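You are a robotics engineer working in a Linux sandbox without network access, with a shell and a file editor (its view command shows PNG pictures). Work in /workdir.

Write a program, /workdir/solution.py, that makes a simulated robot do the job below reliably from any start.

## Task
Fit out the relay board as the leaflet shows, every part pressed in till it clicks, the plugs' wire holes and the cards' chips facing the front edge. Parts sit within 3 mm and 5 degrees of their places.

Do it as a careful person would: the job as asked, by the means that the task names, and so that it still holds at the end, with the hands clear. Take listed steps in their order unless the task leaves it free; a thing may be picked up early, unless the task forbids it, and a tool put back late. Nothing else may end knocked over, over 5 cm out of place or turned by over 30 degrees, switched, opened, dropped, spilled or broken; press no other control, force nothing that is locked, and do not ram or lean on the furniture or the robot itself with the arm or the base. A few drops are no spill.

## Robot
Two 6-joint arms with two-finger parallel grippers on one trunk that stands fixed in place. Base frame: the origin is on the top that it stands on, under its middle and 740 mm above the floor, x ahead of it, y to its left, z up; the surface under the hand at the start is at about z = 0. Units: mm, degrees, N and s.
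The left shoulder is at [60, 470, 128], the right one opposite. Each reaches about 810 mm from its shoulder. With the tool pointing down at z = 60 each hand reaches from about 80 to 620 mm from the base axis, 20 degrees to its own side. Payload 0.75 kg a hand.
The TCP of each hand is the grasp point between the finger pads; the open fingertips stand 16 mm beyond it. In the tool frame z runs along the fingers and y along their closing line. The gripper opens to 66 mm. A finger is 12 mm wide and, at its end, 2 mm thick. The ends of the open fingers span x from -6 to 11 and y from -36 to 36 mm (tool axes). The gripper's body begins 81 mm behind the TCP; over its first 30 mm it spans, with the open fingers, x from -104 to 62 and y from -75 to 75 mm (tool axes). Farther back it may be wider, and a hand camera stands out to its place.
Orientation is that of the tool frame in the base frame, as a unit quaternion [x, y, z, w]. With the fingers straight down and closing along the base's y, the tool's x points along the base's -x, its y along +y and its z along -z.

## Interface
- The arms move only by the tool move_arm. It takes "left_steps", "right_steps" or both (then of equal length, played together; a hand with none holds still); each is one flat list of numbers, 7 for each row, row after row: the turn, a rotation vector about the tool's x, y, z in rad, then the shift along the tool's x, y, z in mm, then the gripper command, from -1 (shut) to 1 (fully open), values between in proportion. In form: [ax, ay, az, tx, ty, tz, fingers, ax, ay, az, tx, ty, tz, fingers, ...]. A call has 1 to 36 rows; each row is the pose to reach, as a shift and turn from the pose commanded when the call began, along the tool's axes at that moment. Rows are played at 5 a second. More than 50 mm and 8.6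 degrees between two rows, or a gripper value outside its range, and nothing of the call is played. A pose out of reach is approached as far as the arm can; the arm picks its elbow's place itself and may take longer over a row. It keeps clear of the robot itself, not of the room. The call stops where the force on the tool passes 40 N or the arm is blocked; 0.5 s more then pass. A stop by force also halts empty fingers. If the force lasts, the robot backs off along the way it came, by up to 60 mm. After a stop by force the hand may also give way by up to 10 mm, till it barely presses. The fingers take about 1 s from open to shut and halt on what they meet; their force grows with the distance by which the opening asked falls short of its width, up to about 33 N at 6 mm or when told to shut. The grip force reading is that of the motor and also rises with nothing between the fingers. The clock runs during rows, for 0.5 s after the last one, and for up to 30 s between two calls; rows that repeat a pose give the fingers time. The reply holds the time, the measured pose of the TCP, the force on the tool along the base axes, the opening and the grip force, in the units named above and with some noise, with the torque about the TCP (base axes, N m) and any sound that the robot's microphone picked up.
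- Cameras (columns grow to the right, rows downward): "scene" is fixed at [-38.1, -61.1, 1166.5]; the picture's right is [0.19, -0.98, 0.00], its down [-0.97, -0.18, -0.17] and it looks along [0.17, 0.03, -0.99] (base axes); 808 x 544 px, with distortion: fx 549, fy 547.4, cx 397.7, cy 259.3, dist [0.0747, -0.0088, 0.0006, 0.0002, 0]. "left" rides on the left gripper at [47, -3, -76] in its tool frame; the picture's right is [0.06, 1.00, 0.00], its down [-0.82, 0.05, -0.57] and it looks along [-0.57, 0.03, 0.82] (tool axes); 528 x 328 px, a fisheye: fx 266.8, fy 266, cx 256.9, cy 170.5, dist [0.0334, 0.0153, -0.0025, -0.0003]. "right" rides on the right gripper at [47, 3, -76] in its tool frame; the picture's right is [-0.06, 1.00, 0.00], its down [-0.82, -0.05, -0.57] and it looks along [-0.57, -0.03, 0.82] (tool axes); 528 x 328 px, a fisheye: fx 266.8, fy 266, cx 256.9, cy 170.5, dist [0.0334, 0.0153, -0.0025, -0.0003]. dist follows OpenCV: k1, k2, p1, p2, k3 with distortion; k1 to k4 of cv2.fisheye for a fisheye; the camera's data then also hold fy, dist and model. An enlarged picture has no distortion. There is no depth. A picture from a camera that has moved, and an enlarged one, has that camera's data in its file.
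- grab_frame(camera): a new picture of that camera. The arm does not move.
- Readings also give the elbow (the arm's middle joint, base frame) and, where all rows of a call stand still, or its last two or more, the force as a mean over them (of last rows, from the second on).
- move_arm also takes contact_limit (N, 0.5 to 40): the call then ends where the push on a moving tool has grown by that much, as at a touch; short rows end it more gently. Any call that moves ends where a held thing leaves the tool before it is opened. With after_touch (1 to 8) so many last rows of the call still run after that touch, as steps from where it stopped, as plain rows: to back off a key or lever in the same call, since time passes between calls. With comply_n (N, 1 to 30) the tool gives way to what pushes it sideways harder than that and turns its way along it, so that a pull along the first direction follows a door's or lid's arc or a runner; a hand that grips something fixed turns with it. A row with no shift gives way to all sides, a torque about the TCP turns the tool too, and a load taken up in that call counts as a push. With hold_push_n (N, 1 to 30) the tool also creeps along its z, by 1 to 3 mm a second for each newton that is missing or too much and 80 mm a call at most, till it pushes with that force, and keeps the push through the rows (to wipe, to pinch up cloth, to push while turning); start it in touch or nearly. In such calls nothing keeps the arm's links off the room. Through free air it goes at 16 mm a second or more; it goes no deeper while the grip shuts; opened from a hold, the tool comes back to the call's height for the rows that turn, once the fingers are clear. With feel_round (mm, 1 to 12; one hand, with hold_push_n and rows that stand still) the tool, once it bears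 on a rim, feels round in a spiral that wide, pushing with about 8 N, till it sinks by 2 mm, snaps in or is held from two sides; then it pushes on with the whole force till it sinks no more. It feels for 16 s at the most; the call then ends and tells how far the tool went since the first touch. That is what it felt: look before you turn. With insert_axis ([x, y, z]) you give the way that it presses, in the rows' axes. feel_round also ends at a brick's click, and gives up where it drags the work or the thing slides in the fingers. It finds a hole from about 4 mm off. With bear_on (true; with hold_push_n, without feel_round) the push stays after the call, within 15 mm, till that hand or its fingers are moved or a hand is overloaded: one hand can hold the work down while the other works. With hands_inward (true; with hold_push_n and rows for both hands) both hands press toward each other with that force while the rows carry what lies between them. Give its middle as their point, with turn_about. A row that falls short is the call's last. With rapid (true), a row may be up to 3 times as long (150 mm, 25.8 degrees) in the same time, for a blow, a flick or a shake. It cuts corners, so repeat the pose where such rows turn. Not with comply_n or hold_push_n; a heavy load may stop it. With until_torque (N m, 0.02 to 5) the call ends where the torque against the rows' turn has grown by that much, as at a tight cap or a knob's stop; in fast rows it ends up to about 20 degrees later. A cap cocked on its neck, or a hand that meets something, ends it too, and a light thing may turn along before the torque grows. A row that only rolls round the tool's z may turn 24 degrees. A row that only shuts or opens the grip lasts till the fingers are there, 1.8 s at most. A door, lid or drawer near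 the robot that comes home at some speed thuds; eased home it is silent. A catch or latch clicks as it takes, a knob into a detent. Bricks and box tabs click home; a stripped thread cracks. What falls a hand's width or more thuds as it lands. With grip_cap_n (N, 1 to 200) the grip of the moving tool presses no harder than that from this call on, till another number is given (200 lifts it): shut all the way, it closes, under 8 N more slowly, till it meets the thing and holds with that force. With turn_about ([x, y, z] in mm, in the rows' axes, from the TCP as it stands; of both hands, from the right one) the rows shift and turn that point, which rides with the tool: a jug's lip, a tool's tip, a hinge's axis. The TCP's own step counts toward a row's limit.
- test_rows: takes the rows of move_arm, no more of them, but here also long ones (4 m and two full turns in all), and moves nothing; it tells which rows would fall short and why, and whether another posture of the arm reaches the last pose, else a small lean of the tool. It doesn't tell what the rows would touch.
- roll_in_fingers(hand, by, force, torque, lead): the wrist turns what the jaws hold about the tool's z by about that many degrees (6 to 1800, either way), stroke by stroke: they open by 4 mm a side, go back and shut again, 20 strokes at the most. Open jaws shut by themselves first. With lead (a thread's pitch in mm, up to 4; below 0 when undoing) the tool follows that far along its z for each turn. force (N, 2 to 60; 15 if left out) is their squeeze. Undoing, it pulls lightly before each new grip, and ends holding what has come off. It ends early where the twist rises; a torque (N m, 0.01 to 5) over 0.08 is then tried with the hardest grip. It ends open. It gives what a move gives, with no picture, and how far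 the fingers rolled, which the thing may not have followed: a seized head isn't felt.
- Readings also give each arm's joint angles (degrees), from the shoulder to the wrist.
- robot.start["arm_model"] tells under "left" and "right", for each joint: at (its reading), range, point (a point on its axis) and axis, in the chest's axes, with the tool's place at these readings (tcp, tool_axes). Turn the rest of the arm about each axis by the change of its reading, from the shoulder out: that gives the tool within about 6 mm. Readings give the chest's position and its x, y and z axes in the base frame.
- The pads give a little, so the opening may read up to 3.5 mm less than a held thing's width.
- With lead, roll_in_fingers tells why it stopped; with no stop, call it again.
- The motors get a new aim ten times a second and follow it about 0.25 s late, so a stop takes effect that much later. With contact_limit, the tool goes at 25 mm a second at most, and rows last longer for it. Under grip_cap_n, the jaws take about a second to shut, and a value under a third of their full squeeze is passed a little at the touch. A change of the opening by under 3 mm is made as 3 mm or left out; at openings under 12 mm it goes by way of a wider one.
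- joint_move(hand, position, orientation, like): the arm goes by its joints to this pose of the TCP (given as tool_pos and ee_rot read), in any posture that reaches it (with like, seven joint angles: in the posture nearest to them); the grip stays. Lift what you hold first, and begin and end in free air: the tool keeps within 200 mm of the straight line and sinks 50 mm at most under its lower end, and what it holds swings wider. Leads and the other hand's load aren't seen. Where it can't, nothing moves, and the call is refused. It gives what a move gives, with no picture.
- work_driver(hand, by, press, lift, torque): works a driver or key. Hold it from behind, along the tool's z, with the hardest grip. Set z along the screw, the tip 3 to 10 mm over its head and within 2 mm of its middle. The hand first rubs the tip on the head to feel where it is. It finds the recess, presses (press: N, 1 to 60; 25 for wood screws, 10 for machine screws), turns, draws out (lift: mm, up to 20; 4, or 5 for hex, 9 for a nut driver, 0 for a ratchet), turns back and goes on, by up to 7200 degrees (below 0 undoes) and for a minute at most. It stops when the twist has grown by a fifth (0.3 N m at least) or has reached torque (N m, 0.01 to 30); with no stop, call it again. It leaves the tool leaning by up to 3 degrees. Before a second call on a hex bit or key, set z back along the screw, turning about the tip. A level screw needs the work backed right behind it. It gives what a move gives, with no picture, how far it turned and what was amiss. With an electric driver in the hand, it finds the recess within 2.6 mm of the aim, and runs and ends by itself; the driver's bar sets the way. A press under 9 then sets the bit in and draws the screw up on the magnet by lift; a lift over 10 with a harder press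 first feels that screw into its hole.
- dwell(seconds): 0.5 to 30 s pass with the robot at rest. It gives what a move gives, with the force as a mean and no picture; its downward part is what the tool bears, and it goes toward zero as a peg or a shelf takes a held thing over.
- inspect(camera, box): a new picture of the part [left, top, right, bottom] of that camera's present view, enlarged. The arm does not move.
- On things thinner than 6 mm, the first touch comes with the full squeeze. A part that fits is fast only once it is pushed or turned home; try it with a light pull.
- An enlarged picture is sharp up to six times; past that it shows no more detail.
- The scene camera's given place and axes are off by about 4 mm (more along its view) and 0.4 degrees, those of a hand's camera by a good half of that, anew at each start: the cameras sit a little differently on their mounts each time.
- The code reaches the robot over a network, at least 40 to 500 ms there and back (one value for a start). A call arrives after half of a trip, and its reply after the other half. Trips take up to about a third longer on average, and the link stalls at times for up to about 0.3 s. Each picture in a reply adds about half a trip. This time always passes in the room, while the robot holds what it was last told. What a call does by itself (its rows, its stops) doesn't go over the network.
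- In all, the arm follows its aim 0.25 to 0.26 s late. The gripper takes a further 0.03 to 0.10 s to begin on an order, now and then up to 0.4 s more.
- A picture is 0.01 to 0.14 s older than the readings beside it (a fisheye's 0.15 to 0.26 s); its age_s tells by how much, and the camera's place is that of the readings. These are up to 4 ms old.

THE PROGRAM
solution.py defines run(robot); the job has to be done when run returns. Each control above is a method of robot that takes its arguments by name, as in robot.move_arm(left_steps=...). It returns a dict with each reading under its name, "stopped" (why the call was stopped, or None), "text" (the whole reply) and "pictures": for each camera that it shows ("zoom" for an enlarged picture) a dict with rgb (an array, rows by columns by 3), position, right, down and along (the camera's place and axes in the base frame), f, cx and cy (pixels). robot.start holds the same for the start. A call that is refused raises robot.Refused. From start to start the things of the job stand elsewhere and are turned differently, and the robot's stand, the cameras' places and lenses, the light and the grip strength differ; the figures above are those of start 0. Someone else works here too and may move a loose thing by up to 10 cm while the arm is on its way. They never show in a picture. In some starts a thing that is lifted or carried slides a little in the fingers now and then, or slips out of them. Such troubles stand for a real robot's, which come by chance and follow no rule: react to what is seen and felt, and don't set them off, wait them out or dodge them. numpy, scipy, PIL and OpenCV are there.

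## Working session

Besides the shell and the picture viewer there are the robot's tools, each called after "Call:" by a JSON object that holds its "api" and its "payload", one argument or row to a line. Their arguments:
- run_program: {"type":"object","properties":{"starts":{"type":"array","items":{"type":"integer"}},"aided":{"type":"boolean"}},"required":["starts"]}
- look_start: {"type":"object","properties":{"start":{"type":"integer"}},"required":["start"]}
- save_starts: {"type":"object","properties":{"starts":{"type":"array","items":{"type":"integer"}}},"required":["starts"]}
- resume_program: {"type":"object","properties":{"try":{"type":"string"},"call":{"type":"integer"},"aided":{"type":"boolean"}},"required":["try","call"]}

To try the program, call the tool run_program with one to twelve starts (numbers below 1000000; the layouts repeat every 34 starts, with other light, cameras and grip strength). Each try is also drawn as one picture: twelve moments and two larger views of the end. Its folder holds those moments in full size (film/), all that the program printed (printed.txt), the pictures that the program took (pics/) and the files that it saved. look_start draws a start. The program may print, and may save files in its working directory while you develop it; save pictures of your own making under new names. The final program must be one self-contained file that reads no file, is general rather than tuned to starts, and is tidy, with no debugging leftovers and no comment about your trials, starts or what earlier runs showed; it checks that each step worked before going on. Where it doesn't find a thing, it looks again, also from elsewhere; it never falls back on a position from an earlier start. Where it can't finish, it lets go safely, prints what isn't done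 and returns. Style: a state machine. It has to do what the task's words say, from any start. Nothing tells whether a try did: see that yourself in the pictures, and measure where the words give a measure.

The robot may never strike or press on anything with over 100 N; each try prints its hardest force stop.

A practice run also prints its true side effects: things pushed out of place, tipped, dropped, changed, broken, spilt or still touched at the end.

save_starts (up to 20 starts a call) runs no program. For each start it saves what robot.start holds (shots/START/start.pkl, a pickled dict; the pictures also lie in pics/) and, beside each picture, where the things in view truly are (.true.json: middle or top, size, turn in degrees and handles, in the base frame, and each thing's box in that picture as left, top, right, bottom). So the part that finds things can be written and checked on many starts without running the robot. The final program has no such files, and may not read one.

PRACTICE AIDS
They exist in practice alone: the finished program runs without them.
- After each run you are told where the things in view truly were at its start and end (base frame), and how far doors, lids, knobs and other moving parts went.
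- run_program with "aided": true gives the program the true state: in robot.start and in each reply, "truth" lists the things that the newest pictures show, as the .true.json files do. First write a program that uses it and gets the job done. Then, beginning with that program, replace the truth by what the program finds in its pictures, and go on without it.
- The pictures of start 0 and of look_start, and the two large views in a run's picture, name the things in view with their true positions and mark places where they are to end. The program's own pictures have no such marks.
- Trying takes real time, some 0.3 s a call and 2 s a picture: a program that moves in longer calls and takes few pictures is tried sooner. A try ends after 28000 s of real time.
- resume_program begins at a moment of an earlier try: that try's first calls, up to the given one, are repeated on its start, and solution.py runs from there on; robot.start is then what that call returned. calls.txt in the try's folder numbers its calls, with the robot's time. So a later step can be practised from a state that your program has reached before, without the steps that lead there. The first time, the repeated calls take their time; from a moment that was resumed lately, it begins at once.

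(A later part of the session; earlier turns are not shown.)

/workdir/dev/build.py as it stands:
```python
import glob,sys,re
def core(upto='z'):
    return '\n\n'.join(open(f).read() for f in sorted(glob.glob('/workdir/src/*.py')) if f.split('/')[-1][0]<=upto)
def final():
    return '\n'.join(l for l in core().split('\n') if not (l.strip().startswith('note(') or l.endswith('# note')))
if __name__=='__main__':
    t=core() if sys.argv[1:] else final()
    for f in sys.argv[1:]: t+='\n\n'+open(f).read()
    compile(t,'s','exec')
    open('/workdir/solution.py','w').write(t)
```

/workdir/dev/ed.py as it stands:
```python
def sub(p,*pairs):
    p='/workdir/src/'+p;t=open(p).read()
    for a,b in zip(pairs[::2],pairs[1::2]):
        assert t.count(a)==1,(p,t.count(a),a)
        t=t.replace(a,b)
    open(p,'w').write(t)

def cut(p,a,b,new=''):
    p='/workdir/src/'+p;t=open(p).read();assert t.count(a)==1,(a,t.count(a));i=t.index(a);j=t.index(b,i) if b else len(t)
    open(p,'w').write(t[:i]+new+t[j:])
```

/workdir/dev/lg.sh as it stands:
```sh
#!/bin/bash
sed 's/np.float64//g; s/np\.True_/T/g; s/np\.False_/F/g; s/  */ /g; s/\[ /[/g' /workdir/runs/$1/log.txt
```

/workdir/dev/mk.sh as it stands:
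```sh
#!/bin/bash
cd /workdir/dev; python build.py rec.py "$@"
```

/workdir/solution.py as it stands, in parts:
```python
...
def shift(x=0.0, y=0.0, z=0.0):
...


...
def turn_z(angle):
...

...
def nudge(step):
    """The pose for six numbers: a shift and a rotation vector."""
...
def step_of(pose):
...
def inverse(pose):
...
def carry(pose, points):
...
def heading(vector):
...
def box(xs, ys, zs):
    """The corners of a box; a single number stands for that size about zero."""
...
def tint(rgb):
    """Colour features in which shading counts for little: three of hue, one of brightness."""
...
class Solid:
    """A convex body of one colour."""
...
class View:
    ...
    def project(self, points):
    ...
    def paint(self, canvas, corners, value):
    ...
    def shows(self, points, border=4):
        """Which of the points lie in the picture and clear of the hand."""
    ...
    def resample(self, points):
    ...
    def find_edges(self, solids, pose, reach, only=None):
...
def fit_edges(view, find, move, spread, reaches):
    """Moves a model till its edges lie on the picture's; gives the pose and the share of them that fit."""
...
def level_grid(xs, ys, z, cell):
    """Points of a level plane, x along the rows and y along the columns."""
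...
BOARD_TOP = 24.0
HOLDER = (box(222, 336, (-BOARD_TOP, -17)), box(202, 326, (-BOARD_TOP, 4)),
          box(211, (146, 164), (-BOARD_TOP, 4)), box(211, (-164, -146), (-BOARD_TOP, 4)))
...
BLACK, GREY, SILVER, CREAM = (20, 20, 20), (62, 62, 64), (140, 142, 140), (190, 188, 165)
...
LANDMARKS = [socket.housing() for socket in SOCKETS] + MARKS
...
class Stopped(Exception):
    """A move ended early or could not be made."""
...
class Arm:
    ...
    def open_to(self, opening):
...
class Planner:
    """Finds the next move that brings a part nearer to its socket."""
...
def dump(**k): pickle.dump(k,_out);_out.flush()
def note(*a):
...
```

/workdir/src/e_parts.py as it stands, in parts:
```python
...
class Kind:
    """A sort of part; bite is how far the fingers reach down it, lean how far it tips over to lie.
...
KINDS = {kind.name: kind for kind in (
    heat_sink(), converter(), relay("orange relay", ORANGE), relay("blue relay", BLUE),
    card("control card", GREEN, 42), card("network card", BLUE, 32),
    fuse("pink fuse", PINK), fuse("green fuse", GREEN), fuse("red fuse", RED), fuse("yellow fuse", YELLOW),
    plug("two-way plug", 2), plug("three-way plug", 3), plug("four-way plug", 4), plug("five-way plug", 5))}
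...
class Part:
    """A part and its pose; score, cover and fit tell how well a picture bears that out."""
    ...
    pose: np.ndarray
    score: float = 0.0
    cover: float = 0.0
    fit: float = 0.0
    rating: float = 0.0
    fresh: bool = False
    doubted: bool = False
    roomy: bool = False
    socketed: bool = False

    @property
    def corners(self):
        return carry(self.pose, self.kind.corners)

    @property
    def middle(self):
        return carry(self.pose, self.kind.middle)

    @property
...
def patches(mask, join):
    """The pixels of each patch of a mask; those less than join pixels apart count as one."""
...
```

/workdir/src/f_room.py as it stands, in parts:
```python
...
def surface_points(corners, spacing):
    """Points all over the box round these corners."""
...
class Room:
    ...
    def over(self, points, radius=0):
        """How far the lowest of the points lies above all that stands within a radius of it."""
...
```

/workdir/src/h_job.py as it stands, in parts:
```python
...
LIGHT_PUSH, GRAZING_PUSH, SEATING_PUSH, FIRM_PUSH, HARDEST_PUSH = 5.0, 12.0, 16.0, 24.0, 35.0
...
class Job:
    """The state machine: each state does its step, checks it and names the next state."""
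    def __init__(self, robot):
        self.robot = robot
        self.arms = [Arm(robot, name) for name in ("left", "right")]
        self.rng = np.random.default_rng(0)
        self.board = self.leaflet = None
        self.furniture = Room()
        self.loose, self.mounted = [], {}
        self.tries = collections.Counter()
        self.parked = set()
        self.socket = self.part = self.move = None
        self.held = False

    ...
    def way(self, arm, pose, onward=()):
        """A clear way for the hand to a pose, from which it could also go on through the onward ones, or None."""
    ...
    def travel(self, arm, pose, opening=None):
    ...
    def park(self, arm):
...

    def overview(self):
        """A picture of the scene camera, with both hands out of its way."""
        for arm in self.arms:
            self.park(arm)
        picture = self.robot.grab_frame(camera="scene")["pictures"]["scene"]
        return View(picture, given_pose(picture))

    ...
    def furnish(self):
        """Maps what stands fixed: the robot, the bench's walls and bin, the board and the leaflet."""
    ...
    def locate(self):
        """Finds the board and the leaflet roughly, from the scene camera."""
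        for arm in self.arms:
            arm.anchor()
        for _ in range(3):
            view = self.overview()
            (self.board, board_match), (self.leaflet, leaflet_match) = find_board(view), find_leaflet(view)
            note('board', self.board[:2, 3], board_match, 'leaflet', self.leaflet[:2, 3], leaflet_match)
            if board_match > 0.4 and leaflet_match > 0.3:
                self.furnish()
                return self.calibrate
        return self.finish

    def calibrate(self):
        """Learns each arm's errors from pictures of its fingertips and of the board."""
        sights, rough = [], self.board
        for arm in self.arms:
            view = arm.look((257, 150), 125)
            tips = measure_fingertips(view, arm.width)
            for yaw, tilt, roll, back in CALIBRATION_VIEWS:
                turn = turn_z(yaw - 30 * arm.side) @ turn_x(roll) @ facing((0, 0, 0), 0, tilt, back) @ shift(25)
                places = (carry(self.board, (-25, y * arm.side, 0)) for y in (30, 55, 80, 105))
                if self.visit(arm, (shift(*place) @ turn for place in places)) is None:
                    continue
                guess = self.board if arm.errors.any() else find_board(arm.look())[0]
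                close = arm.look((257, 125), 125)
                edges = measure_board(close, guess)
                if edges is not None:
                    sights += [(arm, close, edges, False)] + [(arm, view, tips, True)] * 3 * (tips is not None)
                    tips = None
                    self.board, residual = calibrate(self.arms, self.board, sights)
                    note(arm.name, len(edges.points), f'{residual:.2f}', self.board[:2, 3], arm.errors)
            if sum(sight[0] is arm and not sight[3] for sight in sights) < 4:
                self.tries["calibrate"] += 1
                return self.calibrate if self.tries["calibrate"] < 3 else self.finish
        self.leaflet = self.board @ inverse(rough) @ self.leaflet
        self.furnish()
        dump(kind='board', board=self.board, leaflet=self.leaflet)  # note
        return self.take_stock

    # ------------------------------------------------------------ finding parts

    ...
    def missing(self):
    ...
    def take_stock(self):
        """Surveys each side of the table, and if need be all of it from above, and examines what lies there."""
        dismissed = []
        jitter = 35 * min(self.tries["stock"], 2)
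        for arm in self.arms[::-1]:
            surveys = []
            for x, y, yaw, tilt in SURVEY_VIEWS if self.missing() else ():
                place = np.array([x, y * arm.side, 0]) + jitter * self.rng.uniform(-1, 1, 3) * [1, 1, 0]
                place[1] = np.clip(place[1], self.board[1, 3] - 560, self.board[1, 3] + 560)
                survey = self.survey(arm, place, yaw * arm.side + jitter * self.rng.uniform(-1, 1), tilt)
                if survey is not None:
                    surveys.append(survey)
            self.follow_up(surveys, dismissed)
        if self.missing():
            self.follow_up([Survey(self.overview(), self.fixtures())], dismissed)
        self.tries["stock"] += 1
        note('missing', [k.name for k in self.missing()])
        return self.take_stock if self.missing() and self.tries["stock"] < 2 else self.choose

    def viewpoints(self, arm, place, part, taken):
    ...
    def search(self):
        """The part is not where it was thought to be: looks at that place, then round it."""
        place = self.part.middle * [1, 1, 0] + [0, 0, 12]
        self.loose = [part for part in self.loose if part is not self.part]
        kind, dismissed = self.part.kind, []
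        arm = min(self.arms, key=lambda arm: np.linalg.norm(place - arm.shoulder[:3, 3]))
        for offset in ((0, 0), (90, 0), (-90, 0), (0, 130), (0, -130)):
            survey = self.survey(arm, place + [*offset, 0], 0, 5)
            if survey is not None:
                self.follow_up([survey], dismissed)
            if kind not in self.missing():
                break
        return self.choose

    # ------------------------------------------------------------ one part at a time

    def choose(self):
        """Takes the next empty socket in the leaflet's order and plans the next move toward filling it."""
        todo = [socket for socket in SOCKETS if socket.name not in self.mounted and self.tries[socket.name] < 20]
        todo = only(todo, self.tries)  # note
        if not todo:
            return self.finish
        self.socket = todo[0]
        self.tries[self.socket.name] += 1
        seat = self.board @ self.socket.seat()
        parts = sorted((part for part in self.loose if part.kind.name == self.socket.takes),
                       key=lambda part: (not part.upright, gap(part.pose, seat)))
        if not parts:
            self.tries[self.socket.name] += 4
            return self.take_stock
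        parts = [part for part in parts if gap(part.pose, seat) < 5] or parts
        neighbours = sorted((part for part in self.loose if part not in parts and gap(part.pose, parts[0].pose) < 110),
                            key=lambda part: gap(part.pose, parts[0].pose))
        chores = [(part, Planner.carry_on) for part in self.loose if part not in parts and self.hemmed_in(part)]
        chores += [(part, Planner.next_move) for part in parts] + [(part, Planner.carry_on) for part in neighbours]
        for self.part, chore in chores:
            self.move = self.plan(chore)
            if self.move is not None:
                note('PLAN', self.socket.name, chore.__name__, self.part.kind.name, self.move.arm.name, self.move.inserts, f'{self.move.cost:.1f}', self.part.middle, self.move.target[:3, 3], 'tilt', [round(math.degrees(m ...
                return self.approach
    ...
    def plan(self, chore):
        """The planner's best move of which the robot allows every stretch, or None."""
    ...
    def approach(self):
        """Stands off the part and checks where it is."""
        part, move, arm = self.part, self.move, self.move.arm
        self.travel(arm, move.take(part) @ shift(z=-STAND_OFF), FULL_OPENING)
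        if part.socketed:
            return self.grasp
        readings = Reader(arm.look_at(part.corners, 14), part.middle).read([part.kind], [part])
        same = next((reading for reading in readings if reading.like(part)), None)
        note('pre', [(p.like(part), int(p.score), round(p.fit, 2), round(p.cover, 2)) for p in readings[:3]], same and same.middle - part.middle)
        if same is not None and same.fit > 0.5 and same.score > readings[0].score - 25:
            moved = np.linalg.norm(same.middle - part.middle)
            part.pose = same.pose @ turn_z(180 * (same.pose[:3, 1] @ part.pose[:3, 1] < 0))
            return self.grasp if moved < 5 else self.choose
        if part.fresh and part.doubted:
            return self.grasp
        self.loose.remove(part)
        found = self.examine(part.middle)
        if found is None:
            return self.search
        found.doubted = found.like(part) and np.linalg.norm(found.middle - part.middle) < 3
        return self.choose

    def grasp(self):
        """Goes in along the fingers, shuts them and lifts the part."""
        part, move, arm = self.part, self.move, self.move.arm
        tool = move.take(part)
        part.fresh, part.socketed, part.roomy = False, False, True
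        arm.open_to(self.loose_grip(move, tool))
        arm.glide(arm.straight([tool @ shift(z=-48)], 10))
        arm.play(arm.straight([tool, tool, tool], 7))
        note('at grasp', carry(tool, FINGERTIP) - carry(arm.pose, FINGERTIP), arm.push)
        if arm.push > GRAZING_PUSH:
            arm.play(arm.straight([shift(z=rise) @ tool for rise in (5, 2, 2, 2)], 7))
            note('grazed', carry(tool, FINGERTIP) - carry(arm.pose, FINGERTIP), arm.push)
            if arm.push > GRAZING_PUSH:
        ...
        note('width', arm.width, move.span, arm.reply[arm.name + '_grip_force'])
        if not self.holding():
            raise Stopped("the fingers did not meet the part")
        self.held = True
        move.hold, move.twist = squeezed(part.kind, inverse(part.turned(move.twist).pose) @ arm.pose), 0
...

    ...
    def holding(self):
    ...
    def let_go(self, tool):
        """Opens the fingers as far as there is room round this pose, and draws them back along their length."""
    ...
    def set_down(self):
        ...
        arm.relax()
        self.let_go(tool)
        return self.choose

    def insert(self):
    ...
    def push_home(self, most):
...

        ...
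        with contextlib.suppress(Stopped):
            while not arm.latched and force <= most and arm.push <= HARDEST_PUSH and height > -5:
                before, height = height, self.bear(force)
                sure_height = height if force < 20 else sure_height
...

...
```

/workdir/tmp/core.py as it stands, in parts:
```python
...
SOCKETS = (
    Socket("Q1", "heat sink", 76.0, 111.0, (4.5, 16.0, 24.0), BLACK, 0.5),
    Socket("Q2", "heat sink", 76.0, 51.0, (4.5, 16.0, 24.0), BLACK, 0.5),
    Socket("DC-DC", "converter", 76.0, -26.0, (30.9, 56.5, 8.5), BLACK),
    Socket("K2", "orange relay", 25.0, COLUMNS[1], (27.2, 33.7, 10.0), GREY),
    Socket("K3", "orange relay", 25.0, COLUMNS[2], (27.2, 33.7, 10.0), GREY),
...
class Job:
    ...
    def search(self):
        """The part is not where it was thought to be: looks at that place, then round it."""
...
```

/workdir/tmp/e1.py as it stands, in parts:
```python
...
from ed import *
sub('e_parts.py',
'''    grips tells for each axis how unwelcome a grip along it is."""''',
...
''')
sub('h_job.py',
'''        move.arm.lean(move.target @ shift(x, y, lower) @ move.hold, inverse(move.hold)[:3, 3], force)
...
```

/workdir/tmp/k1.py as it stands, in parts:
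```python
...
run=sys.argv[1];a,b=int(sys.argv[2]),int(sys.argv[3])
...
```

View /workdir/tmp/a.png

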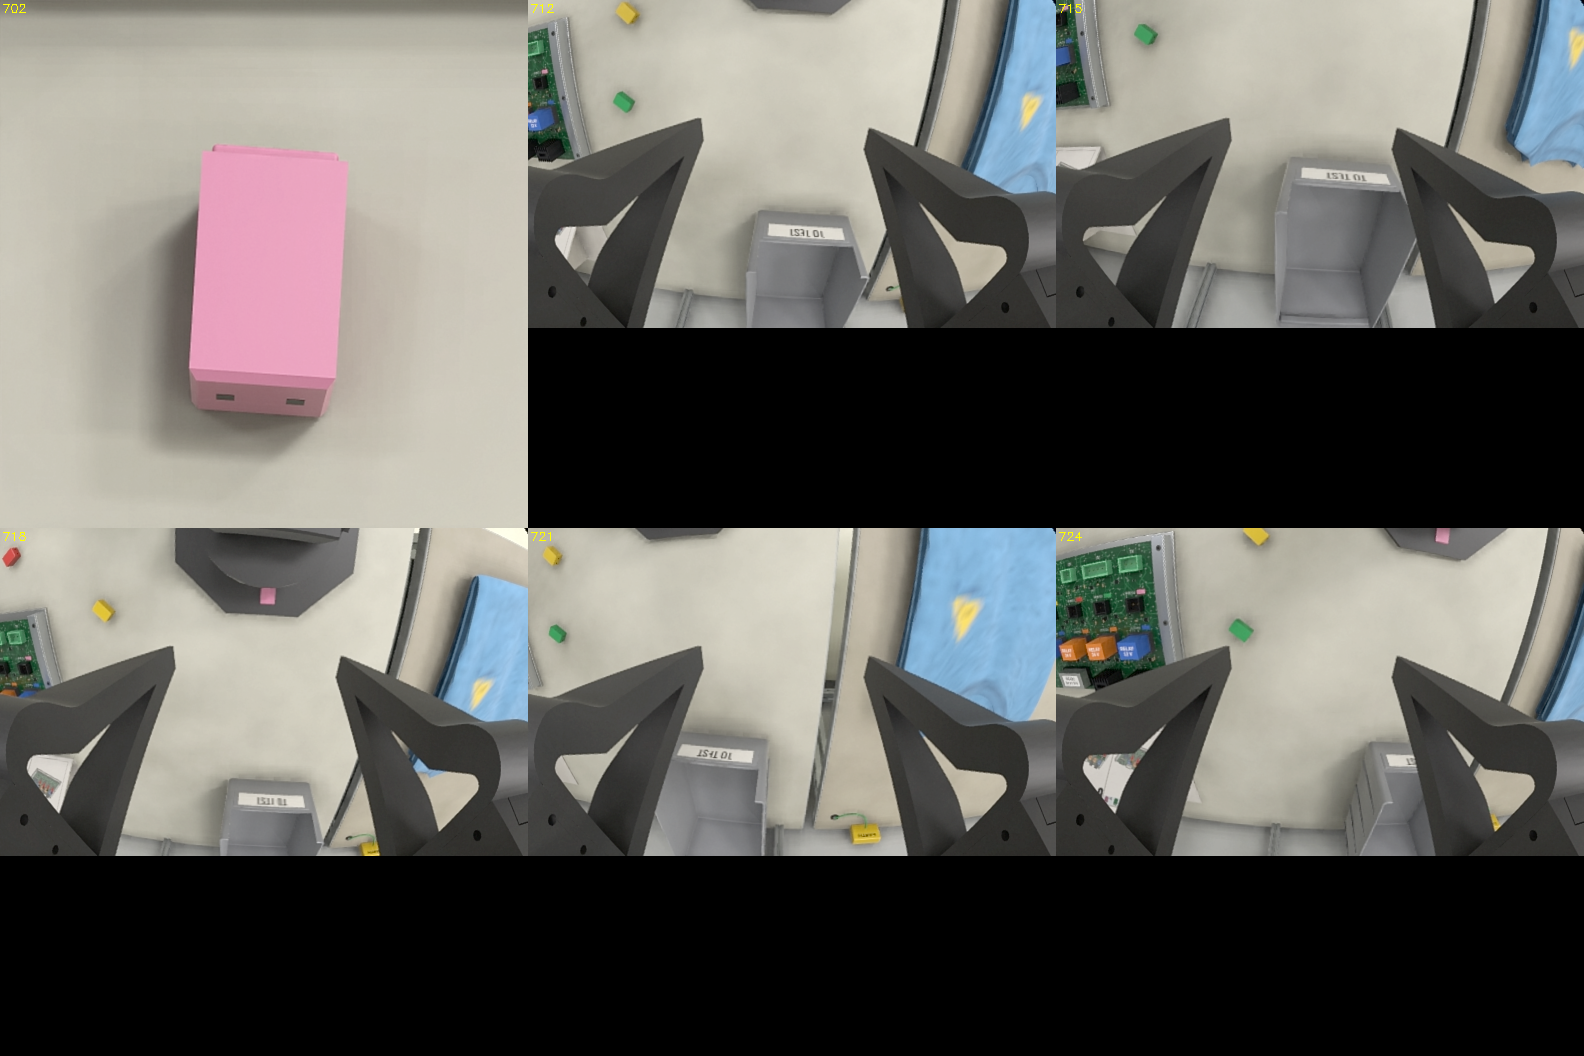

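```bash
cd /workdir; dev/lg.sh 023_start163 | awk -F'[][ ]' '$2>=256 && $2<=300' | cut -c1-230; dev/lg.sh 023_start168 | awk -F'[][ ]' '$2>=975 && $2<=1025' | cut -c1-230; dev/lg.sh 023_start167 | grep -B22 "MOUNTED K2" | cut -c1-200; for d in runs/023*; do dev/lg.sh $(basename $d) | grep "press bear 0" | sed 's/.*\] \[[^,]*,[^,]*, \([^]]*\)\].*/\1/' | tr '\n' ' '; echo; done
```

```text
[256 339] read [488.4 259. 6.55] 1.00 [('yellow fuse', 527, (0.87), (0.98)), ('yellow fuse', 527, (0.87), (0.98))]
[256 339] found yellow fuse [489.58 259.56 6.55] [-0.98 0.18 0. ] -100.3314535162291
[256 339] missing []
[256 339] STATE choose
[259 347] PLAN Q1 next_move heat sink left False 4.2 [144.04 -6.25 12. ] [113.02 69.07 12. ] tilt [0, 0] 34.0
[259 347] STATE approach
[263 354] pre [(F, 1178, (0.98), (0.86)), (T, 1178, (0.98), (0.86)), (F, 1104, (0.55), (0.92))] [-0.73 3.76 0. ]
[263 354] STATE grasp
[266 361] at grasp [0.48 -0.16 -0.55] 3.5
[267 362] width 33.0 34.0 33.5
[268 365] TEXT stopped in row 8 (left hand): the held thing left the tool; the commanded pose is now the measured one
[268 365] STOPPED <run_path>.Stopped: stopped in row 8 (left hand): the held thing left the tool; the commanded pose is now the measured one
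[268 365] STATE recover
[271 371] STATE search
[281 386] read [141.02 6.8 11. ] 0.50 [('heat sink', 1547, (0.91), (0.97)), ('heat sink', 1547, (0.91), (0.97))]
[285 392] read [140.71 6.86 12. ] 1.00 [('heat sink', 984, (0.79), (0.78)), ('heat sink', 956, (0.79), (0.78))]
[285 392] found heat sink [140.94 6.91 12. ] [-0.91 0.41 0. ] -114.25295056575393
[285 392] STATE choose
[291 405] PLAN Q1 next_move heat sink left False 3.0 [140.94 6.91 12. ] [111.44 25.31 12. ] tilt [0, 0] 30.0
[291 405] STATE approach
[294 410] pre [(T, 1260, (0.83), (0.93)), (F, 1260, (0.83), (0.93)), (T, 1250, (0.66), (0.93))] [0.18 1.95 0. ]
[294 410] STATE grasp
[297 416] at grasp [0.44 0.5 -1.17] 4.7
[298 418] width 28.8 30.0 32.7
[300 420] hold heat sink 0.92 [-0.36 0.18 -0.11] [-0.06 -0.25 -0.17]
[300 420] STATE set_down
[975 1598] press bear 0 [0.24 0.26 -0.41 -0.07 -0.29 0.17] [2.3, -2.7, 12.2] 21.7
[978 1603] STATE confirm
[978 1603] MOUNTED X1
[978 1603] STATE choose
[983 1608] PLAN X2 next_move five-way plug right False 3.3 [337.01 -466.39 8.85] [340. -440. 0.] tilt [36, 54] 37.800000000000004
[983 1608] STATE approach
[986 1612] pre [] None
[989 1617] read [337.01 -466.39 8.85] 0.00 []
[993 1622] read [337.01 -466.39 8.85] 0.00 []
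[997 1629] read [337.01 -466.39 8.85] 0.00 []
[997 1629] STATE search
[1004 1638] read [400.18 -400.23 11. ] 1.00 [('five-way plug', 1161, (0.63), (0.97)), ('five-way plug', 1126, (0.61), (0.99))]
[1004 1638] found five-way plug [399.2 -399.38 8.85] [0.96 0.27 0. ] -74.5897383858422
[1004 1638] STATE choose
[1007 1640] PLAN X2 next_move five-way plug right False 3.3 [399.2 -399.38 8.85] [400. -420. 0.] tilt [36, 54] 37.800000000000004
[1007 1640] STATE approach
[1010 1645] pre [(T, 1131, (0.73), (0.97)), (T, 1128, (0.73), (0.97)), (F, 1059, (0.46), (0.92))] [1.04 0.5 0. ]
[1010 1645] STATE grasp
[1013 1652] at grasp [-0.23 0.04 -0.62] -3.4
[1014 1653] width 36.9 37.800000000000004 26.1
[1016 1656] hold five-way plug 0.99 [0.55 -0.02 0.63] [-0.07 -0.07 0.14]
[1016 1656] twin 156 0.98 0.97
[1016 1656] STATE set_down
[1020 1663] hold five-way plug 0.99 [0.01 -0.03 0.13] [-0.04 0.16 -0.05]
[1022 1669] set [-0.92 0.97 -0.47 -0.01 -0.18 0.16] 5.5
[1025 1674] STATE choose
[483 665] hold orange relay 1.00 [0.38 0.17 -0.35] [0.05 -0.07 -0.04]
[483 665] STATE insert
[487 669] hold orange relay 1.00 [0.07 -0.01 -0.06] [0. -0.01 -0.01]
[488 671] hover [0.95 -0.4 14.18 -0.57 -0.45 -0.2 ]
[488 671] STATE enter
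[490 674] press bear 5.0 [0.67 -0.39 1.38 -0.08 0.17 0.23] [7.2, -11.5, 7.3] 20.3
[490 674] STATE press
[491 676] press bear 7 [0.71 -0.45 1.29 -0. 0.27 -0.01] [6.6, -10.6, 8.3] 20.3
[492 677] press bear 11 [0.71 -0.35 1.28 0.16 0.28 -0.02] [2.6, -2.3, 9.4] 20.3
[493 678] press bear 15 [0.72 -0.35 1.19 0.16 0.43 0.08] [-3.3, 5.1, 8.7] 20.3
[494 680] press bear 19 [0.72 -0.35 1.19 0.16 0.43 0.08] [0.8, -2.1, 15.5] 20.3
[495 681] press bear 23 [0.72 -0.35 1.09 0.16 0.43 0.08] [4.0, -5.8, 18.4] 20.3
[495 681] STATE release
[496 682] press bear 0 [0.73 -0.36 1.39 0.48 0.6 0.08] [9.4, -16.4, 4.0] 20.3
[499 687] STATE poke
[506 701] press bear 7 [-1.29 0.26 1.34 0.11 -0.13 0.25] [3.8, 5.4, 17.0] 15.6
[507 702] press bear 7 [-1.29 0.16 1.33 0.11 -0.13 0.25] [3.7, 6.0, 15.7] 15.6
[508 704] press bear 11 [-1.4 0.16 1.24 0.1 -0.12 0.13] [2.1, 0.5, 16.6] 15.6
[509 705] TEXT heard: snap
[509 705] press bear 15 [-0.77 -0.01 0.57 0.11 -0.02 0.13] [3.4, 3.0, 21.2] 15.6
[510 706] press bear 16.0 [-0.78 -0.13 0.53 0.11 -0.13 0.12] [4.1, 4.9, 24.6] 15.6
[512 709] STATE confirm
[512 709] MOUNTED K2
6.6 3.3 3.4 2.1 5.3 4.1 -2.2 1.6 2.9 6.1 7.8 8.5 9.3 5.8 -4.7 4.5 5.3 
2.9 4.6 4.0 5.9 5.8 4.8 1.6 8.1 3.2 4.4 1.2 5.9 -2.2 4.1 6.3 8.5 1.4 
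2.1 5.3 10.3 0.0 6.2 4.4 5.8 5.0 2.7 5.8 4.2 4.4 6.9 8.9 4.9 8.0 5.7 
2.4 6.7 2.9 7.5 6.7 6.8 6.5 3.0 -1.0 8.2 1.7 11.5 8.1 5.1 4.8 4.1 
7.3 3.5 5.6 4.0 4.1 2.3 3.3 6.2 1.9 4.0 3.3 4.4 7.2 4.2 1.6 9.1 3.7 
9.6 5.6 4.2 6.4 5.0 7.1 7.0 8.1 3.8 4.0 6.1 3.9 7.7 12.2 6.9 8.9 3.0 
```

```bash
cd /workdir; python tmp/k1.py 023_start167 478 492 | cut -c1-220; cat > tmp/k2.py <<'E'
import re,glob,subprocess,numpy as np
H=[]
for d in sorted(glob.glob('/workdir/runs/0*')):
    n=int(d.split('/')[-1][:3])
    if n<17:continue
    t=subprocess.run(['/workdir/dev/lg.sh',d.split('/')[-1]],capture_output=True,text=True).stdout
    for l in t.split('\n'):
        m=re.search(r'PLAN (\S+)',l)
        if m:s=m[1]
        m=re.search(r'^\[(\d+) .*hover \[(\S+) (\S+) (\S+)',l)
        if m:
            dep={'Q':23.5,'D':7,'K':8.5,'C':8.5,'N':8.5,'F':9.5,'X':8.5}[s[0]]
            e=float(m[4])-dep-16;H.append(e)
            if abs(e)>4:print(d[-12:],m[1],s,round(e,1))
print(np.percentile(H,[1,5,25,50,75,95,99]))
E
python tmp/k2.py
```

```text
478 move_arm {}
   first [ 0.29 -0.51  0.27 -1.02 -0.57  1.    0.02] last [ 0.29 -0.51  0.27 -1.02 -0.57  1.    0.02] 2
    656.7 [210.7, 242.5, 108.2] [3.0, -4.6, 0.7] 33.9 0.2 [59.2, -15.4, 0.0, 130.4, -4.3, 58.5, 32.7]
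    play cmd [-59.1  -16.27 130.54   4.37  57.94 -32.56] q [-59.2  -15.44 130.44   4.36  58.41 -32.72]
479 move_arm {}
   first [-0.51  0.77 -0.23  0.33  1.05 13.62  0.02] last [-0.56  0.76 -0.6  -0.35  1.91 32.38  0.02] 8
    658.8 [215.3, 241.3, 79.2] [0.0, 0.8, 3.6] 33.9 0.1 [58.4, -11.7, 0.0, 133.2, -4.5, 52.0, 32.7]
    play cmd [-58.29 -11.71 133.05   4.71  51.78 -33.01] q [-58.39 -11.74 133.2    4.52  52.01 -32.79]
480 move_arm {}
   first [-0.04 -0.13 -0.19 -0.56 -0.79  5.3   0.02] last [-0.05 -0.14 -0.22 -0.83 -0.55 46.47  0.02] 9
    661.2 [220.9, 236.9, 33.0] [0.8, -0.1, 4.6] 33.9 0.1 [58.0, -4.4, 0.0, 136.5, -5.7, 41.2, 34.3]
    play cmd [-57.73  -4.42 136.2    5.68  41.25 -34.02] q [-58.05  -4.44 136.45   5.74  41.25 -34.29]
481 move_arm {}
   first [ 0.  0.  0.  0.  0.  0. -1.] last [ 0.  0.  0.  0.  0.  0. -1.] 3
    662.6 [220.8, 237.0, 32.4] [-0.6, 2.0, 1.7] 20.3 26.6 [58.0, -4.3, 0.0, 136.5, -5.7, 41.2, 34.2]
    play cmd [-57.73  -4.42 136.2    5.68  41.25 -34.02] q [-58.12  -4.33 136.47   5.88  41.21 -34.47]
482 move_arm {}
   first [  0.76  -1.17  -0.02  -6.57  -3.02 -14.14  -1.  ] last [  0.93  -1.08   0.09 -12.29  -3.17 -70.37  -1.  ] 10
    665.2 [220.9, 236.3, 97.6] [0.6, -2.1, -3.7] 20.3 27.1 [58.0, -12.5, 0.0, 130.0, -4.3, 55.7, 32.3]
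    play cmd [-57.8  -13.34 129.25   4.21  55.68 -32.02] q [-57.93 -12.53 129.97   4.27  55.67 -32.28]
483 inspect {}
   T: 3.43 times; it has an f, cx and cy of its own
484 test_rows {}
   first [ -0.23   1.84   6.4  -19.31 -18.64  11.69  -1.  ] last [   8.39    1.96   59.95 -221.87 -189.24   32.72   -1.  ] 9
   T: every row is in reach
485 move_arm {}
   first [  0.06   1.4    6.64 -23.   -21.14   9.73  -1.  ] last [   8.48    1.58   60.25 -223.4  -190.98   32.64   -1.  ] 14
    668.9 [334.6, -38.3, 102.3] [-9.0, 15.8, -3.9] 20.3 27.4 [60.2, 46.2, 0.0, 42.3, 4.1, 85.7, -28.3]
    play cmd [-60.41  45.51  41.74  -4.29  85.65  28.46] q [-60.21  46.23  42.23  -4.09  85.84  28.26]
486 inspect {}
   T: 3.43 times; it has an f, cx and cy of its own
487 inspect {}
   T: 3.43 times; it has an f, cx and cy of its own
488 move_arm {}
   first [-0.37 -1.04  0.1  -0.39 -2.01  0.36 -1.  ] last [-0.16 -0.61  0.03  3.14 -1.75 24.6  -1.  ] 8
    671.3 [332.4, -39.5, 72.2] [6.5, -10.8, 1.4] 20.3 26.8 [60.4, 46.1, 0.0, 48.2, 4.4, 79.8, -28.8]
    play cmd [-60.56  44.62  48.18  -4.48  79.49  28.79] q [-60.37  46.1   48.26  -4.42  79.64  28.82]
489 move_arm {}
   first [-0.4  -0.5  -0.12 -0.78  0.51 -5.45 -1.  ] last [-0.41 -0.5  -0.15  1.27  0.84  9.61 -1.  ] 5
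    672.9 [332.6, -39.4, 60.5] [7.4, -14.6, 0.7] 20.3 26.6 [60.4, 46.0, 0.0, 50.7, 4.3, 76.9, -28.8]
    play cmd [-60.54  44.33  50.62  -4.4   76.71  28.81] q [-60.4   45.98  50.75  -4.31  76.81  28.64]
490 move_arm {}
   first [ 0.36  0.89 -0.04  4.06 -1.33 11.24 -1.  ] last [ 0.36  0.89 -0.04  4.06 -1.33 11.24 -1.  ] 4
    674.3 [332.4, -39.2, 59.4] [7.2, -11.5, 7.3] 20.3 27.1 [60.5, 45.7, 0.0, 51.5, 4.2, 76.1, -28.6]
    play cmd [-60.59  44.89  51.75  -4.3   75.97  28.82] q [-60.48  45.64  51.62  -4.1   75.98  28.49]
491 move_arm {}
   first [ 0.14  0.36 -0.02  1.39 -0.28  3.03 -1.  ] last [ 0.14  0.36 -0.02  1.39 -0.28  3.03 -1.  ] 4
    675.7 [332.3, -39.1, 59.3] [6.6, -10.6, 8.3] 20.3 27.4 [60.5, 45.6, 0.0, 51.8, 4.2, 75.8, -28.8]
    play cmd [-60.58  45.1   51.95  -4.26  75.95  28.83] q [-60.49  45.51  51.89  -4.08  75.74  28.73]
492 move_arm {}
   first [ 0.29  0.72 -0.03  2.62 -0.59  5.93 -1.  ] last [ 0.29  0.72 -0.03  2.62 -0.59  5.93 -1.  ] 4
    677.1 [332.3, -39.1, 59.3] [2.6, -2.3, 9.4] 20.3 26.7 [60.5, 45.4, 0.0, 52.0, 4.2, 75.6, -28.8]
    play cmd [-60.58  45.55  52.25  -4.18  75.96  28.83] q [-60.46  45.37  52.15  -4.17  75.47  28.79]
017_start111 802 F3 -8.7
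017_start111 972 X3 4.5
017_start113 883 X1 -4.8
017_start113 949 X2 -5.4
017_start122 918 X1 -4.4
017_start127 447 DC-DC -4.4
017_start127 1071 X2 12.4
017_start130 427 DC-DC -8.1
017_start135 553 DC-DC -6.2
017_start135 562 DC-DC 5.2
017_start135 1151 X1 8.7
017_start135 1207 X2 6.0
018_start136 873 X2 -5.2
018_start139 389 Q2 -4.4
018_start139 873 F4 4.3
018_start140 909 F4 -8.5
018_start140 1067 X2 4.2
018_start141 495 K3 -4.1
018_start141 782 F3 -9.7
018_start142 590 K4 -6.1
018_start142 911 F4 -4.1
018_start142 938 X1 4.5
018_start143 475 K2 -5.8
018_start143 555 K4 6.9
021_start146 830 X2 -8.8
021_start150 520 K4 -6.8
021_start151 898 F4 8.5
021_start152 303 Q1 -4.5
021_start153 588 CONTROL -4.8
021_start154 702 CONTROL -5.1
021_start154 1089 X2 -7.9
021_start172 472 K3 -8.1
022_start157 371 Q1 6.8
022_start157 987 F3 -4.3
022_start157 1059 F4 5.1
022_start158 478 K2 4.1
022_start158 856 F2 5.2
022_start158 1007 F4 -8.3
022_start159 604 K4 -5.2
022_start159 948 F4 -5.2
022_start159 1026 X2 -5.7
022_start187 980 X2 14.3
022_start206 504 K3 -7.5
023_start162 958 X2 -9.1
023_start167 488 K2 -10.3
023_start168 1044 X2 -7.4
[-8.3316 -4.024  -1.19   -0.18    0.64    2.078   5.968 ]
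```

```bash
cd /workdir/dev; cp -r ../src ../tmp/src_023; cat > /workdir/tmp/e2.py <<'E'
import sys;sys.path.insert(0,'/workdir/dev')
from ed import *
sub('e_parts.py',
'''    socketed: bool = False
''','''    socketed: bool = False
    fallen: bool = False
''')
open('/workdir/src/f_room.py','a').write('''

def find_fallen(bare, view, board):
    """The pose and size of the largest patch on the board that a picture of it bare does not show, or None."""
    grid = carry(board, level_grid((-112, 113), (-169, 170), 12, 1.0)).astype(np.float32)
    before, after = (tint(cv2.GaussianBlur(picture.resample(grid), (0, 0), 1.0)) for picture in (bare, view))
    change = np.linalg.norm(after - before, axis=-1) + 2 * np.maximum(after[..., 3] - before[..., 3], 0)
    mask = cv2.morphologyEx(((change > 0.3) & view.shows(grid)).astype(np.uint8), cv2.MORPH_OPEN, np.ones((4, 4)))
    dump(kind='fallen', bare=bare.rgb, now=view.rgb, pose=bare.pose, focal=bare.focal, centre=bare.centre, blind=view.blind, board=board)  # note
    cells = max(patches(mask, 5), key=len, default=())
    if len(cells) < 100:
        return None
    (x, y), size, yaw = cv2.minAreaRect(grid[tuple(cells.T)][:, :2].copy())
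    return shift(x, y, BOARD_TOP) @ turn_z(yaw + 90 * (size[0] > size[1])), np.sort(size)
''')
sub('h_job.py',
'''        self.board = self.leaflet = None
''','''        self.board = self.leaflet = self.frame = self.bare = None
''',
'''    def overview(self):
        """A picture of the scene camera, with both hands out of its way."""
        for arm in self.arms:
            self.park(arm)
        picture = self.robot.grab_frame(camera="scene")["pictures"]["scene"]
''','''    def overview(self, frame=None):
        """A picture of the scene camera, or of a frame in its view, with both hands out of its way."""
        for arm in self.arms:
            self.park(arm)
        if frame is None:
            picture = self.robot.grab_frame(camera="scene")["pictures"]["scene"]
        else:
            picture = self.robot.inspect(camera="scene", box=frame)["pictures"]["zoom"]
''',
'''                self.furnish()
                return self.calibrate
''','''                self.furnish()
                outline = view.project(carry(self.board, HOLDER[0]))
                self.frame = [int(edge) for edge in (*outline.min(0) - 15, *outline.max(0) + 15)]
                self.bare = self.overview(self.frame)
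                return self.calibrate
''',
'''        self.leaflet = self.board @ inverse(rough) @ self.leaflet
''','''        self.leaflet = self.board @ inverse(rough) @ self.leaflet
        seen, _ = fit_edges(self.bare, lambda pose, reach: self.bare.find_edges(LANDMARKS, pose, reach),
                            lambda x: rough @ nudge(x), (5, 5, 5, 0.3, 0.3, 3), (12, 8, 4, 3))
        note('scene fit', _, step_of(inverse(rough) @ seen))
        self.bare.pose = self.board @ inverse(seen) @ self.bare.pose
''',
'''        return self.take_stock if self.missing() and self.tries["stock"] < 2 else self.choose
''','''        return self.take_stock if self.missing() and self.tries["stock"] < 2 else self.salvage
''',
'''        kind, dismissed = self.part.kind, []
''','''        kind, dismissed = KINDS[self.part.kind.name], []
''',
'''            if kind not in self.missing():
                break
        return self.choose
''','''            if kind not in self.missing():
                return self.choose
        return self.salvage

    def salvage(self):
        """Looks on the board for a missing part, and plans to move it to the table however it lies there."""
        if not self.missing() or self.tries["salvage"] >= 8:
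            return self.choose
        view = self.overview(self.frame)
        view.pose = self.bare.pose
        for part in self.loose + list(self.mounted.values()):
            view.paint(view.blind, carry(part.pose, box(*part.kind.size[:2] + 4, (0, part.kind.size[2] + 2))), 1)
        found = find_fallen(self.bare, view, self.board)
        note('fallen', found and (found[0][:2, 3], heading(found[0][:, 0]), found[1]))
        if found is None:
            return self.choose
        self.tries["salvage"] += 1
        pose, (depth, width) = found
        floor = -self.furniture.over(carry(pose, surface_points(box(depth - 8, width - 8, (0, 0)), 3)))
        for rise in (0, 7, 14):
            lump = Solid(box(depth, width, (0, floor + rise + 20)), BLACK)
            self.part = Part(Kind(next(iter(self.missing())).name, [lump], 19, grips=(0, 3, None)), pose, fallen=True)
            self.move = self.plan(Planner.carry_on)
            if self.move is not None:
                note('PLAN salvage', floor, rise, self.move.arm.name, f'{self.move.cost:.1f}', self.move.span, self.move.twist, self.move.hold[:3, 2])
                self.loose.append(self.part)
                return self.approach
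        return self.choose
''',
'''        if part.socketed:
            return self.grasp
''','''        if part.socketed or part.fallen:
            return self.grasp
''',
'''        if not self.holding():
            raise Stopped("the fingers did not meet the part")
''','''        if part.fallen and arm.width > 4:
            move.span = arm.width
        if not self.holding():
            raise Stopped("the fingers did not meet the part")
''',
'''        self.let_go(tool)
        return self.choose
''','''        self.let_go(tool)
        return self.search if part.fallen else self.choose
''',
'''            while not arm.latched and force <= most and arm.push <= HARDEST_PUSH and height > -5:
''','''            while (not arm.latched and height > -5
                   and min(force, arm.push + 4) <= most and max(force, arm.push) <= HARDEST_PUSH):
''')
E
python /workdir/tmp/e2.py; cat > drop.py <<'E'
_insert=Job.insert
_rng=np.random.default_rng(_start)
def insert(self):
    key='drop'+self.socket.name
    if not self.tries[key]:
        self.tries[key]=1;self.tries['salvage']=self.tries['recover']=0
        arm,move=self.move.arm,self.move
        for _ in range(20):
            off=_rng.uniform(-1,1,2)*(70,70)*(_rng.random()<.8)
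            P=shift(*off,_rng.uniform(54,80))@move.target@move.hold
            if (np.abs(carry(inverse(self.board),P[:3,3])[:2])<(100,160)).all() and self.way(arm,P) is not None:break
        self.travel(arm,P);note('DROP',self.socket.name,P[:3,3])
        arm.open_to(66)
        raise Stopped('dropped')
    return _insert(self)
insert.__name__='insert';Job.insert=insert
E
./mk.sh drop.py; grep -n "def plan" -A3 ../solution.py | head
```

```text
1818:    def planner(self, part, room):
1819-        """The planner for a part; it goes to the socket in hand, or else to the next one of its kind."""
1820-        socket = next(socket for socket in (self.socket, *SOCKETS)
1821-                      if socket.takes == part.kind.name and socket.name not in self.mounted)
--
1840:    def plan(self, chore):
1841-        """The planner's best move of which the robot allows every stretch, or None."""
1842-        part, room = self.part, self.room(self.part)
1843-        for _ in range(25):
```

```bash
cd /workdir/dev; python - <<'E'
from ed import *
sub('h_job.py','''        self.socket = self.part = self.move = None
''','''        self.socket, self.part, self.move = SOCKETS[0], None, None
''')
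E
./mk.sh drop.py
```

```text
(no output)
```

Call:
{"api": "run_program", "payload": {
  "starts": [162]
}}

```text
start 162: the program ran to its end; ended at 5269 s after 3310 calls; force stops 0; side effects: none; picture: runs/024_start162/film.png
truly, at the start (base frame, mm): blue relay middle [102.0, 224.0, 11.0], turned -22.0 degrees; orange relay middle [345.0, 293.0, 17.0], turned -112.0 degrees; orange relay middle [190.0, 329.0, 17.0], turned -120.0 degrees; blue relay middle [285.0, 313.0, 17.0], turned -84.0 degrees; pink fuse middle [340.0, 345.0, 7.0], turned -170.0 degrees; green fuse middle [204.0, 251.0, 7.0], turned -82.0 degrees; red fuse middle [374.0, 184.0, 7.0], turned 66.0 degrees; yellow fuse middle [260.0, 407.0, 7.0], turned -96.0 degrees; three-way terminal plug middle [218.0, -304.0, 13.0], turned -95.0 degrees; five-way terminal plug middle [297.0, -421.0, 9.0], turned 88.0 degrees; two-way terminal plug middle [85.0, -166.0, 8.0], turned -63.0 degrees; four-way terminal plug middle [47.0, -271.0, 13.0], turned -99.0 degrees; green control card middle [263.0, -223.0, 5.0], turned 28.0 degrees; blue network card middle [129.0, -331.0, 23.0], turned -83.0 degrees; silver converter middle [111.0, -92.0, 10.0], turned -116.0 degrees; heat sink middle [82.0, 28.0, 12.0], turned 30.0 degrees
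truly, at the end (base frame, mm): blue relay middle [282.0, -49.0, 43.0], turned -90.0 degrees; orange relay middle [282.0, 6.0, 43.0], turned -90.0 degrees; orange relay middle [282.0, 61.0, 43.0], turned 90.0 degrees; blue relay middle [282.0, 116.0, 43.0], turned -90.0 degrees; pink fuse middle [232.0, 116.0, 39.0], turned 90.0 degrees; green fuse middle [232.0, 61.0, 39.0], turned 90.0 degrees; red fuse middle [232.0, 6.0, 39.0], turned -90.0 degrees; yellow fuse middle [232.0, -49.0, 39.0], turned -90.0 degrees; three-way terminal plug middle [182.0, 116.0, 38.0], turned -90.0 degrees; five-way terminal plug middle [182.0, 61.0, 38.0], turned -90.0 degrees; two-way terminal plug middle [182.0, 6.0, 38.0], turned -90.0 degrees; four-way terminal plug middle [44.0, -63.0, 13.0], turned -119.0 degrees; green control card middle [313.0, -108.0, 49.0], turned -90.0 degrees; blue network card middle [238.0, -108.0, 49.0], turned -90.0 degrees; silver converter middle [464.0, -14.0, 15.0], turned 88.0 degrees; heat sink middle [333.0, 52.0, 41.0], turned -90.0 degrees
Not fitted: DC-DC, X4
cpu 1164 clock 5268.7 calls 3310
```

```bash
cd /workdir; dev/lg.sh 024_start162 | grep -E "scene fit|DROP|fallen|PLAN salv|STOPPED|MOUNTED|missing|barred|found|grazed" | grep -v "Stopped: dropped" | awk -F'[][ ]' '$2>=228 || /scene/' | cut -c1-170 | head -190
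```

```text
[74 117] scene fit 0.841541755888651 [-1.93 0.51 3.41 -0.19 0.29 0.18]
[228 334] found blue relay [289.17 315.76 17.05] [0. 0. 1.] 96.66232607125448
[239 353] found pink fuse [342.9 348.34 6.55] [-0.18 0.98 0. ] -169.4705666013915
[242 357] found orange relay [193.65 331.79 17.05] [0. 0. 1.] -119.78782363112894
[242 357] missing []
[301 463] DROP Q1 [281.08 77.7 130.36]
[323 489] fallen (array([213.09, 52.79]), 96.78537654876709, array([35.34, 38.87]))
[326 491] PLAN salvage 11.0 0 left 0.0 35.33808898925781 0 [0. -0. -1.]
[348 528] found heat sink [335.04 473.37 15. ] [0.92 0.39 0. ] -156.88840119071355
[418 642] MOUNTED Q1
[429 660] STOPPED <run_path>.Stopped: the fingers did not meet the part
[442 679] found heat sink [408.71 500.25 15. ] [0.92 0.39 0. ] -157.01314815848622
[500 770] DROP Q2 [266.44 68.43 114.61]
[522 803] fallen (array([213.59, 70.59]), 90.44517993927002, array([31., 34.]))
[525 805] PLAN salvage 4.0 0 left 0.0 31.000003814697266 0 [0. -0. -1.]
[549 844] found heat sink [78.86 95.48 12. ] [-0.13 0.99 0. ] -172.74509233292883
[621 960] MOUNTED Q2
[640 990] DROP DC-DC [352.37 -9.45 125.03]
[685 1060] fallen None
[802 1225] missing ['converter']
[805 1229] fallen None
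[903 1373] missing ['converter']
[906 1377] fallen None
[999 1517] missing ['converter']
[1002 1521] fallen None
[1115 1692] missing ['converter']
[1118 1696] fallen None
[1133 1719] DROP K2 [239.68 132.11 122.28]
[1166 1766] fallen (array([243.5 , 146.32]), 0.4451785981655121, array([35., 38.]))
[1169 1768] PLAN salvage 4.0 0 left 0.7 35.00001907348633 0 [0. -0. -1.]
[1193 1806] found orange relay [57.78 141.19 14.05] [-0.31 0.95 0. ] -71.71591266542964
[1208 1828] fallen None
[1236 1869] MOUNTED K2
[1272 1928] DROP K3 [290.83 -8.17 118.2 ]
[1315 1999] fallen (array([288.42, -23.21]), 96.78529214859009, array([39.09, 39.53]))
[1318 2002] PLAN salvage 10.0 0 left 0.7 39.09275817871094 0 [0. -0. -1.]
[1347 2047] found orange relay [58.57 121.87 14.05] [-0.96 -0.26 0. ] 15.228983725673844
[1362 2070] fallen None
[1433 2180] MOUNTED K3
[1448 2198] DROP K1 [289.33 118.61 118.7 ]
[1469 2223] fallen (array([263.73, 117.48]), 90.44517993927002, array([34., 41.]))
[1472 2226] PLAN salvage 10.0 0 left 0.7 34.0000114440918 0 [0. -0. -1.]
[1499 2267] found blue relay [321.94 256.32 10.75] [0.33 -0.94 0. ] 19.342590685201156
[1514 2288] fallen None
[1582 2393] MOUNTED K1
[1637 2488] DROP K4 [308.5 -41.07 122.43]
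[1682 2561] fallen (array([315.43, -37.12]), 90.44518721103668, array([32., 34.]))
[1685 2563] PLAN salvage 10.0 0 left 1.5 31.999998092651367 0 [-0. 0. -1.]
[1711 2610] found blue relay [58.26 161.35 17.05] [0. 0. 1.] -136.6553464386139
[1726 2631] fallen None
[1755 2676] MOUNTED K4
[1794 2743] DROP CONTROL [344.58 -144.85 135.09]
[1849 2823] fallen (array([341.75, -142.42]), 27.010234832763675, array([23.7 , 51.43]))
[1852 2825] PLAN salvage 10.0 0 left 3.8 23.702327728271484 0 [0. -0.54 -0.84]
[1875 2864] found control card [59.26 119.68 23. ] [0. 0. 1.] 153.66115538179778
[1892 2886] fallen None
[1916 2924] MOUNTED CONTROL
[1931 2944] DROP NETWORK [299.87 -62.54 146.51]
[1963 2987] fallen (array([304.91, -90.87]), 21.001258850097656, array([24.7, 56.3]))
[1966 2989] PLAN salvage 10.0 0 left 3.8 24.6956844329834 0 [-0. -0.14 -0.99]
[1995 3035] found network card [54.92 200.56 23. ] [0. 0. 1.] 101.50523787680046
[2011 3060] fallen None
[2057 3131] MOUNTED NETWORK
[2097 3194] DROP F1 [187.19 122.06 126.61]
[2112 3216] found pink fuse [240.58 187.83 8.05] [-0.91 -0.42 0. ] 24.62463136855005
[2182 3326] MOUNTED F1
[2220 3384] DROP F2 [245.17 45.82 122.01]
[2253 3424] fallen (array([262.55, 11.47]), 0.445179969072342, array([21., 26.]))
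[2256 3426] PLAN salvage 4.0 0 left 3.7 25.999998092651367 0 [0. 0. -1.]
[2286 3477] found green fuse [239.25 259.99 6.55] [-0.3 0.95 0. ] -162.5665152011752
[2302 3499] fallen None
[2351 3574] MOUNTED F2
[2408 3664] DROP F3 [174.7 -35.38 127.82]
[2446 3725] found red fuse [136.8 46.86 6.55] [-0.05 -1. 0. ] -3.1362130685076703
[2534 3883] MOUNTED F3
[2592 3978] DROP F4 [202.56 12.29 116.67]
[2624 4023] fallen (array([207.04, 13.04]), 90.44518730044365, array([20., 20.]))
[2627 4042] PLAN salvage 4.0 0 left 0.0 20.0 0 [-0. -0. -1.]
[2650 4081] found yellow fuse [78.78 200.85 13.3 ] [0. 0. 1.] -152.77185819800096
[2691 4137] fallen None
[2717 4177] MOUNTED F4
[2762 4253] DROP X1 [186.13 118.07 132.45]
[2803 4318] found three-way plug [97.14 73.73 12.5 ] [0. -0. -1.] -31.780399977738064
[2923 4596] MOUNTED X1
[2963 4662] DROP X2 [175.8 58.44 126.95]
[3001 4723] found five-way plug [94.15 104.55 8.85] [-0.58 0.82 0. ] 35.36663587254007
[3050 4818] MOUNTED X2
[3089 4877] DROP X3 [233.43 -42.53 119.72]
[3098 4889] found two-way plug [217.51 -235.38 8.85] [-0.83 -0.56 0. ] -56.07667428202006
[3105 4891] barred right [73.68 -9.98 157.27 -84.39 24.07 -65.25] [217.51 -235.38 8.85] [220. -260. 0.]
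[3111 4891] barred right [75.6 -9.18 158.89 -95.12 26.51 -52.9 ] [217.51 -235.38 8.85] [240. -260. 0.]
[3175 5014] MOUNTED X3
[3190 5034] DROP X4 [191.47 -47.07 110.41]
[3243 5109] found four-way plug [51.27 -60.96 12.5 ] [0. 0. -1.] 61.27958654695293
[3252 5154] STOPPED <run_path>.FellShort: the arm fell short
[3267 5184] found four-way plug [50.61 -61.63 12.5 ] [0. 0. -1.] 61.18952967049514
[3278 5234] STOPPED <run_path>.FellShort: the arm fell short
[3279 5236] STOPPED <run_path>.FellShort: the arm fell short
[3280 5236] STOPPED <run_path>.FellShort: the arm fell short
[3281 5237] STOPPED <run_path>.FellShort: the arm fell short
[3282 5238] STOPPED <run_path>.FellShort: the arm fell short
[3283 5239] STOPPED <run_path>.FellShort: the arm fell short
[3284 5240] STOPPED <run_path>.FellShort: the arm fell short
[3285 5241] STOPPED <run_path>.FellShort: the arm fell short
[3286 5242] STOPPED <run_path>.FellShort: the arm fell short
[3287 5243] STOPPED <run_path>.FellShort: the arm fell short
[3288 5244] STOPPED <run_path>.FellShort: the arm fell short
[3289 5245] STOPPED <run_path>.FellShort: the arm fell short
[3290 5246] STOPPED <run_path>.FellShort: the arm fell short
[3291 5247] STOPPED <run_path>.FellShort: the arm fell short
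[3292 5248] STOPPED <run_path>.FellShort: the arm fell short
[3293 5248] STOPPED <run_path>.FellShort: the arm fell short
[3294 5249] STOPPED <run_path>.FellShort: the arm fell short
[3295 5250] STOPPED <run_path>.FellShort: the arm fell short
[3296 5251] STOPPED <run_path>.FellShort: the arm fell short
[3297 5252] STOPPED <run_path>.FellShort: the arm fell short
[3298 5253] STOPPED <run_path>.FellShort: the arm fell short
[3299 5254] STOPPED <run_path>.FellShort: the arm fell short
[3300 5255] STOPPED <run_path>.FellShort: the arm fell short
[3301 5256] STOPPED <run_path>.FellShort: the arm fell short
[3302 5257] STOPPED <run_path>.FellShort: the arm fell short
[3303 5258] STOPPED <run_path>.FellShort: the arm fell short
[3304 5258] STOPPED <run_path>.FellShort: the arm fell short
[3305 5259] STOPPED <run_path>.FellShort: the arm fell short
[3306 5260] STOPPED <run_path>.FellShort: the arm fell short
[3308 5262] STOPPED <run_path>.FellShort: the arm fell short
```

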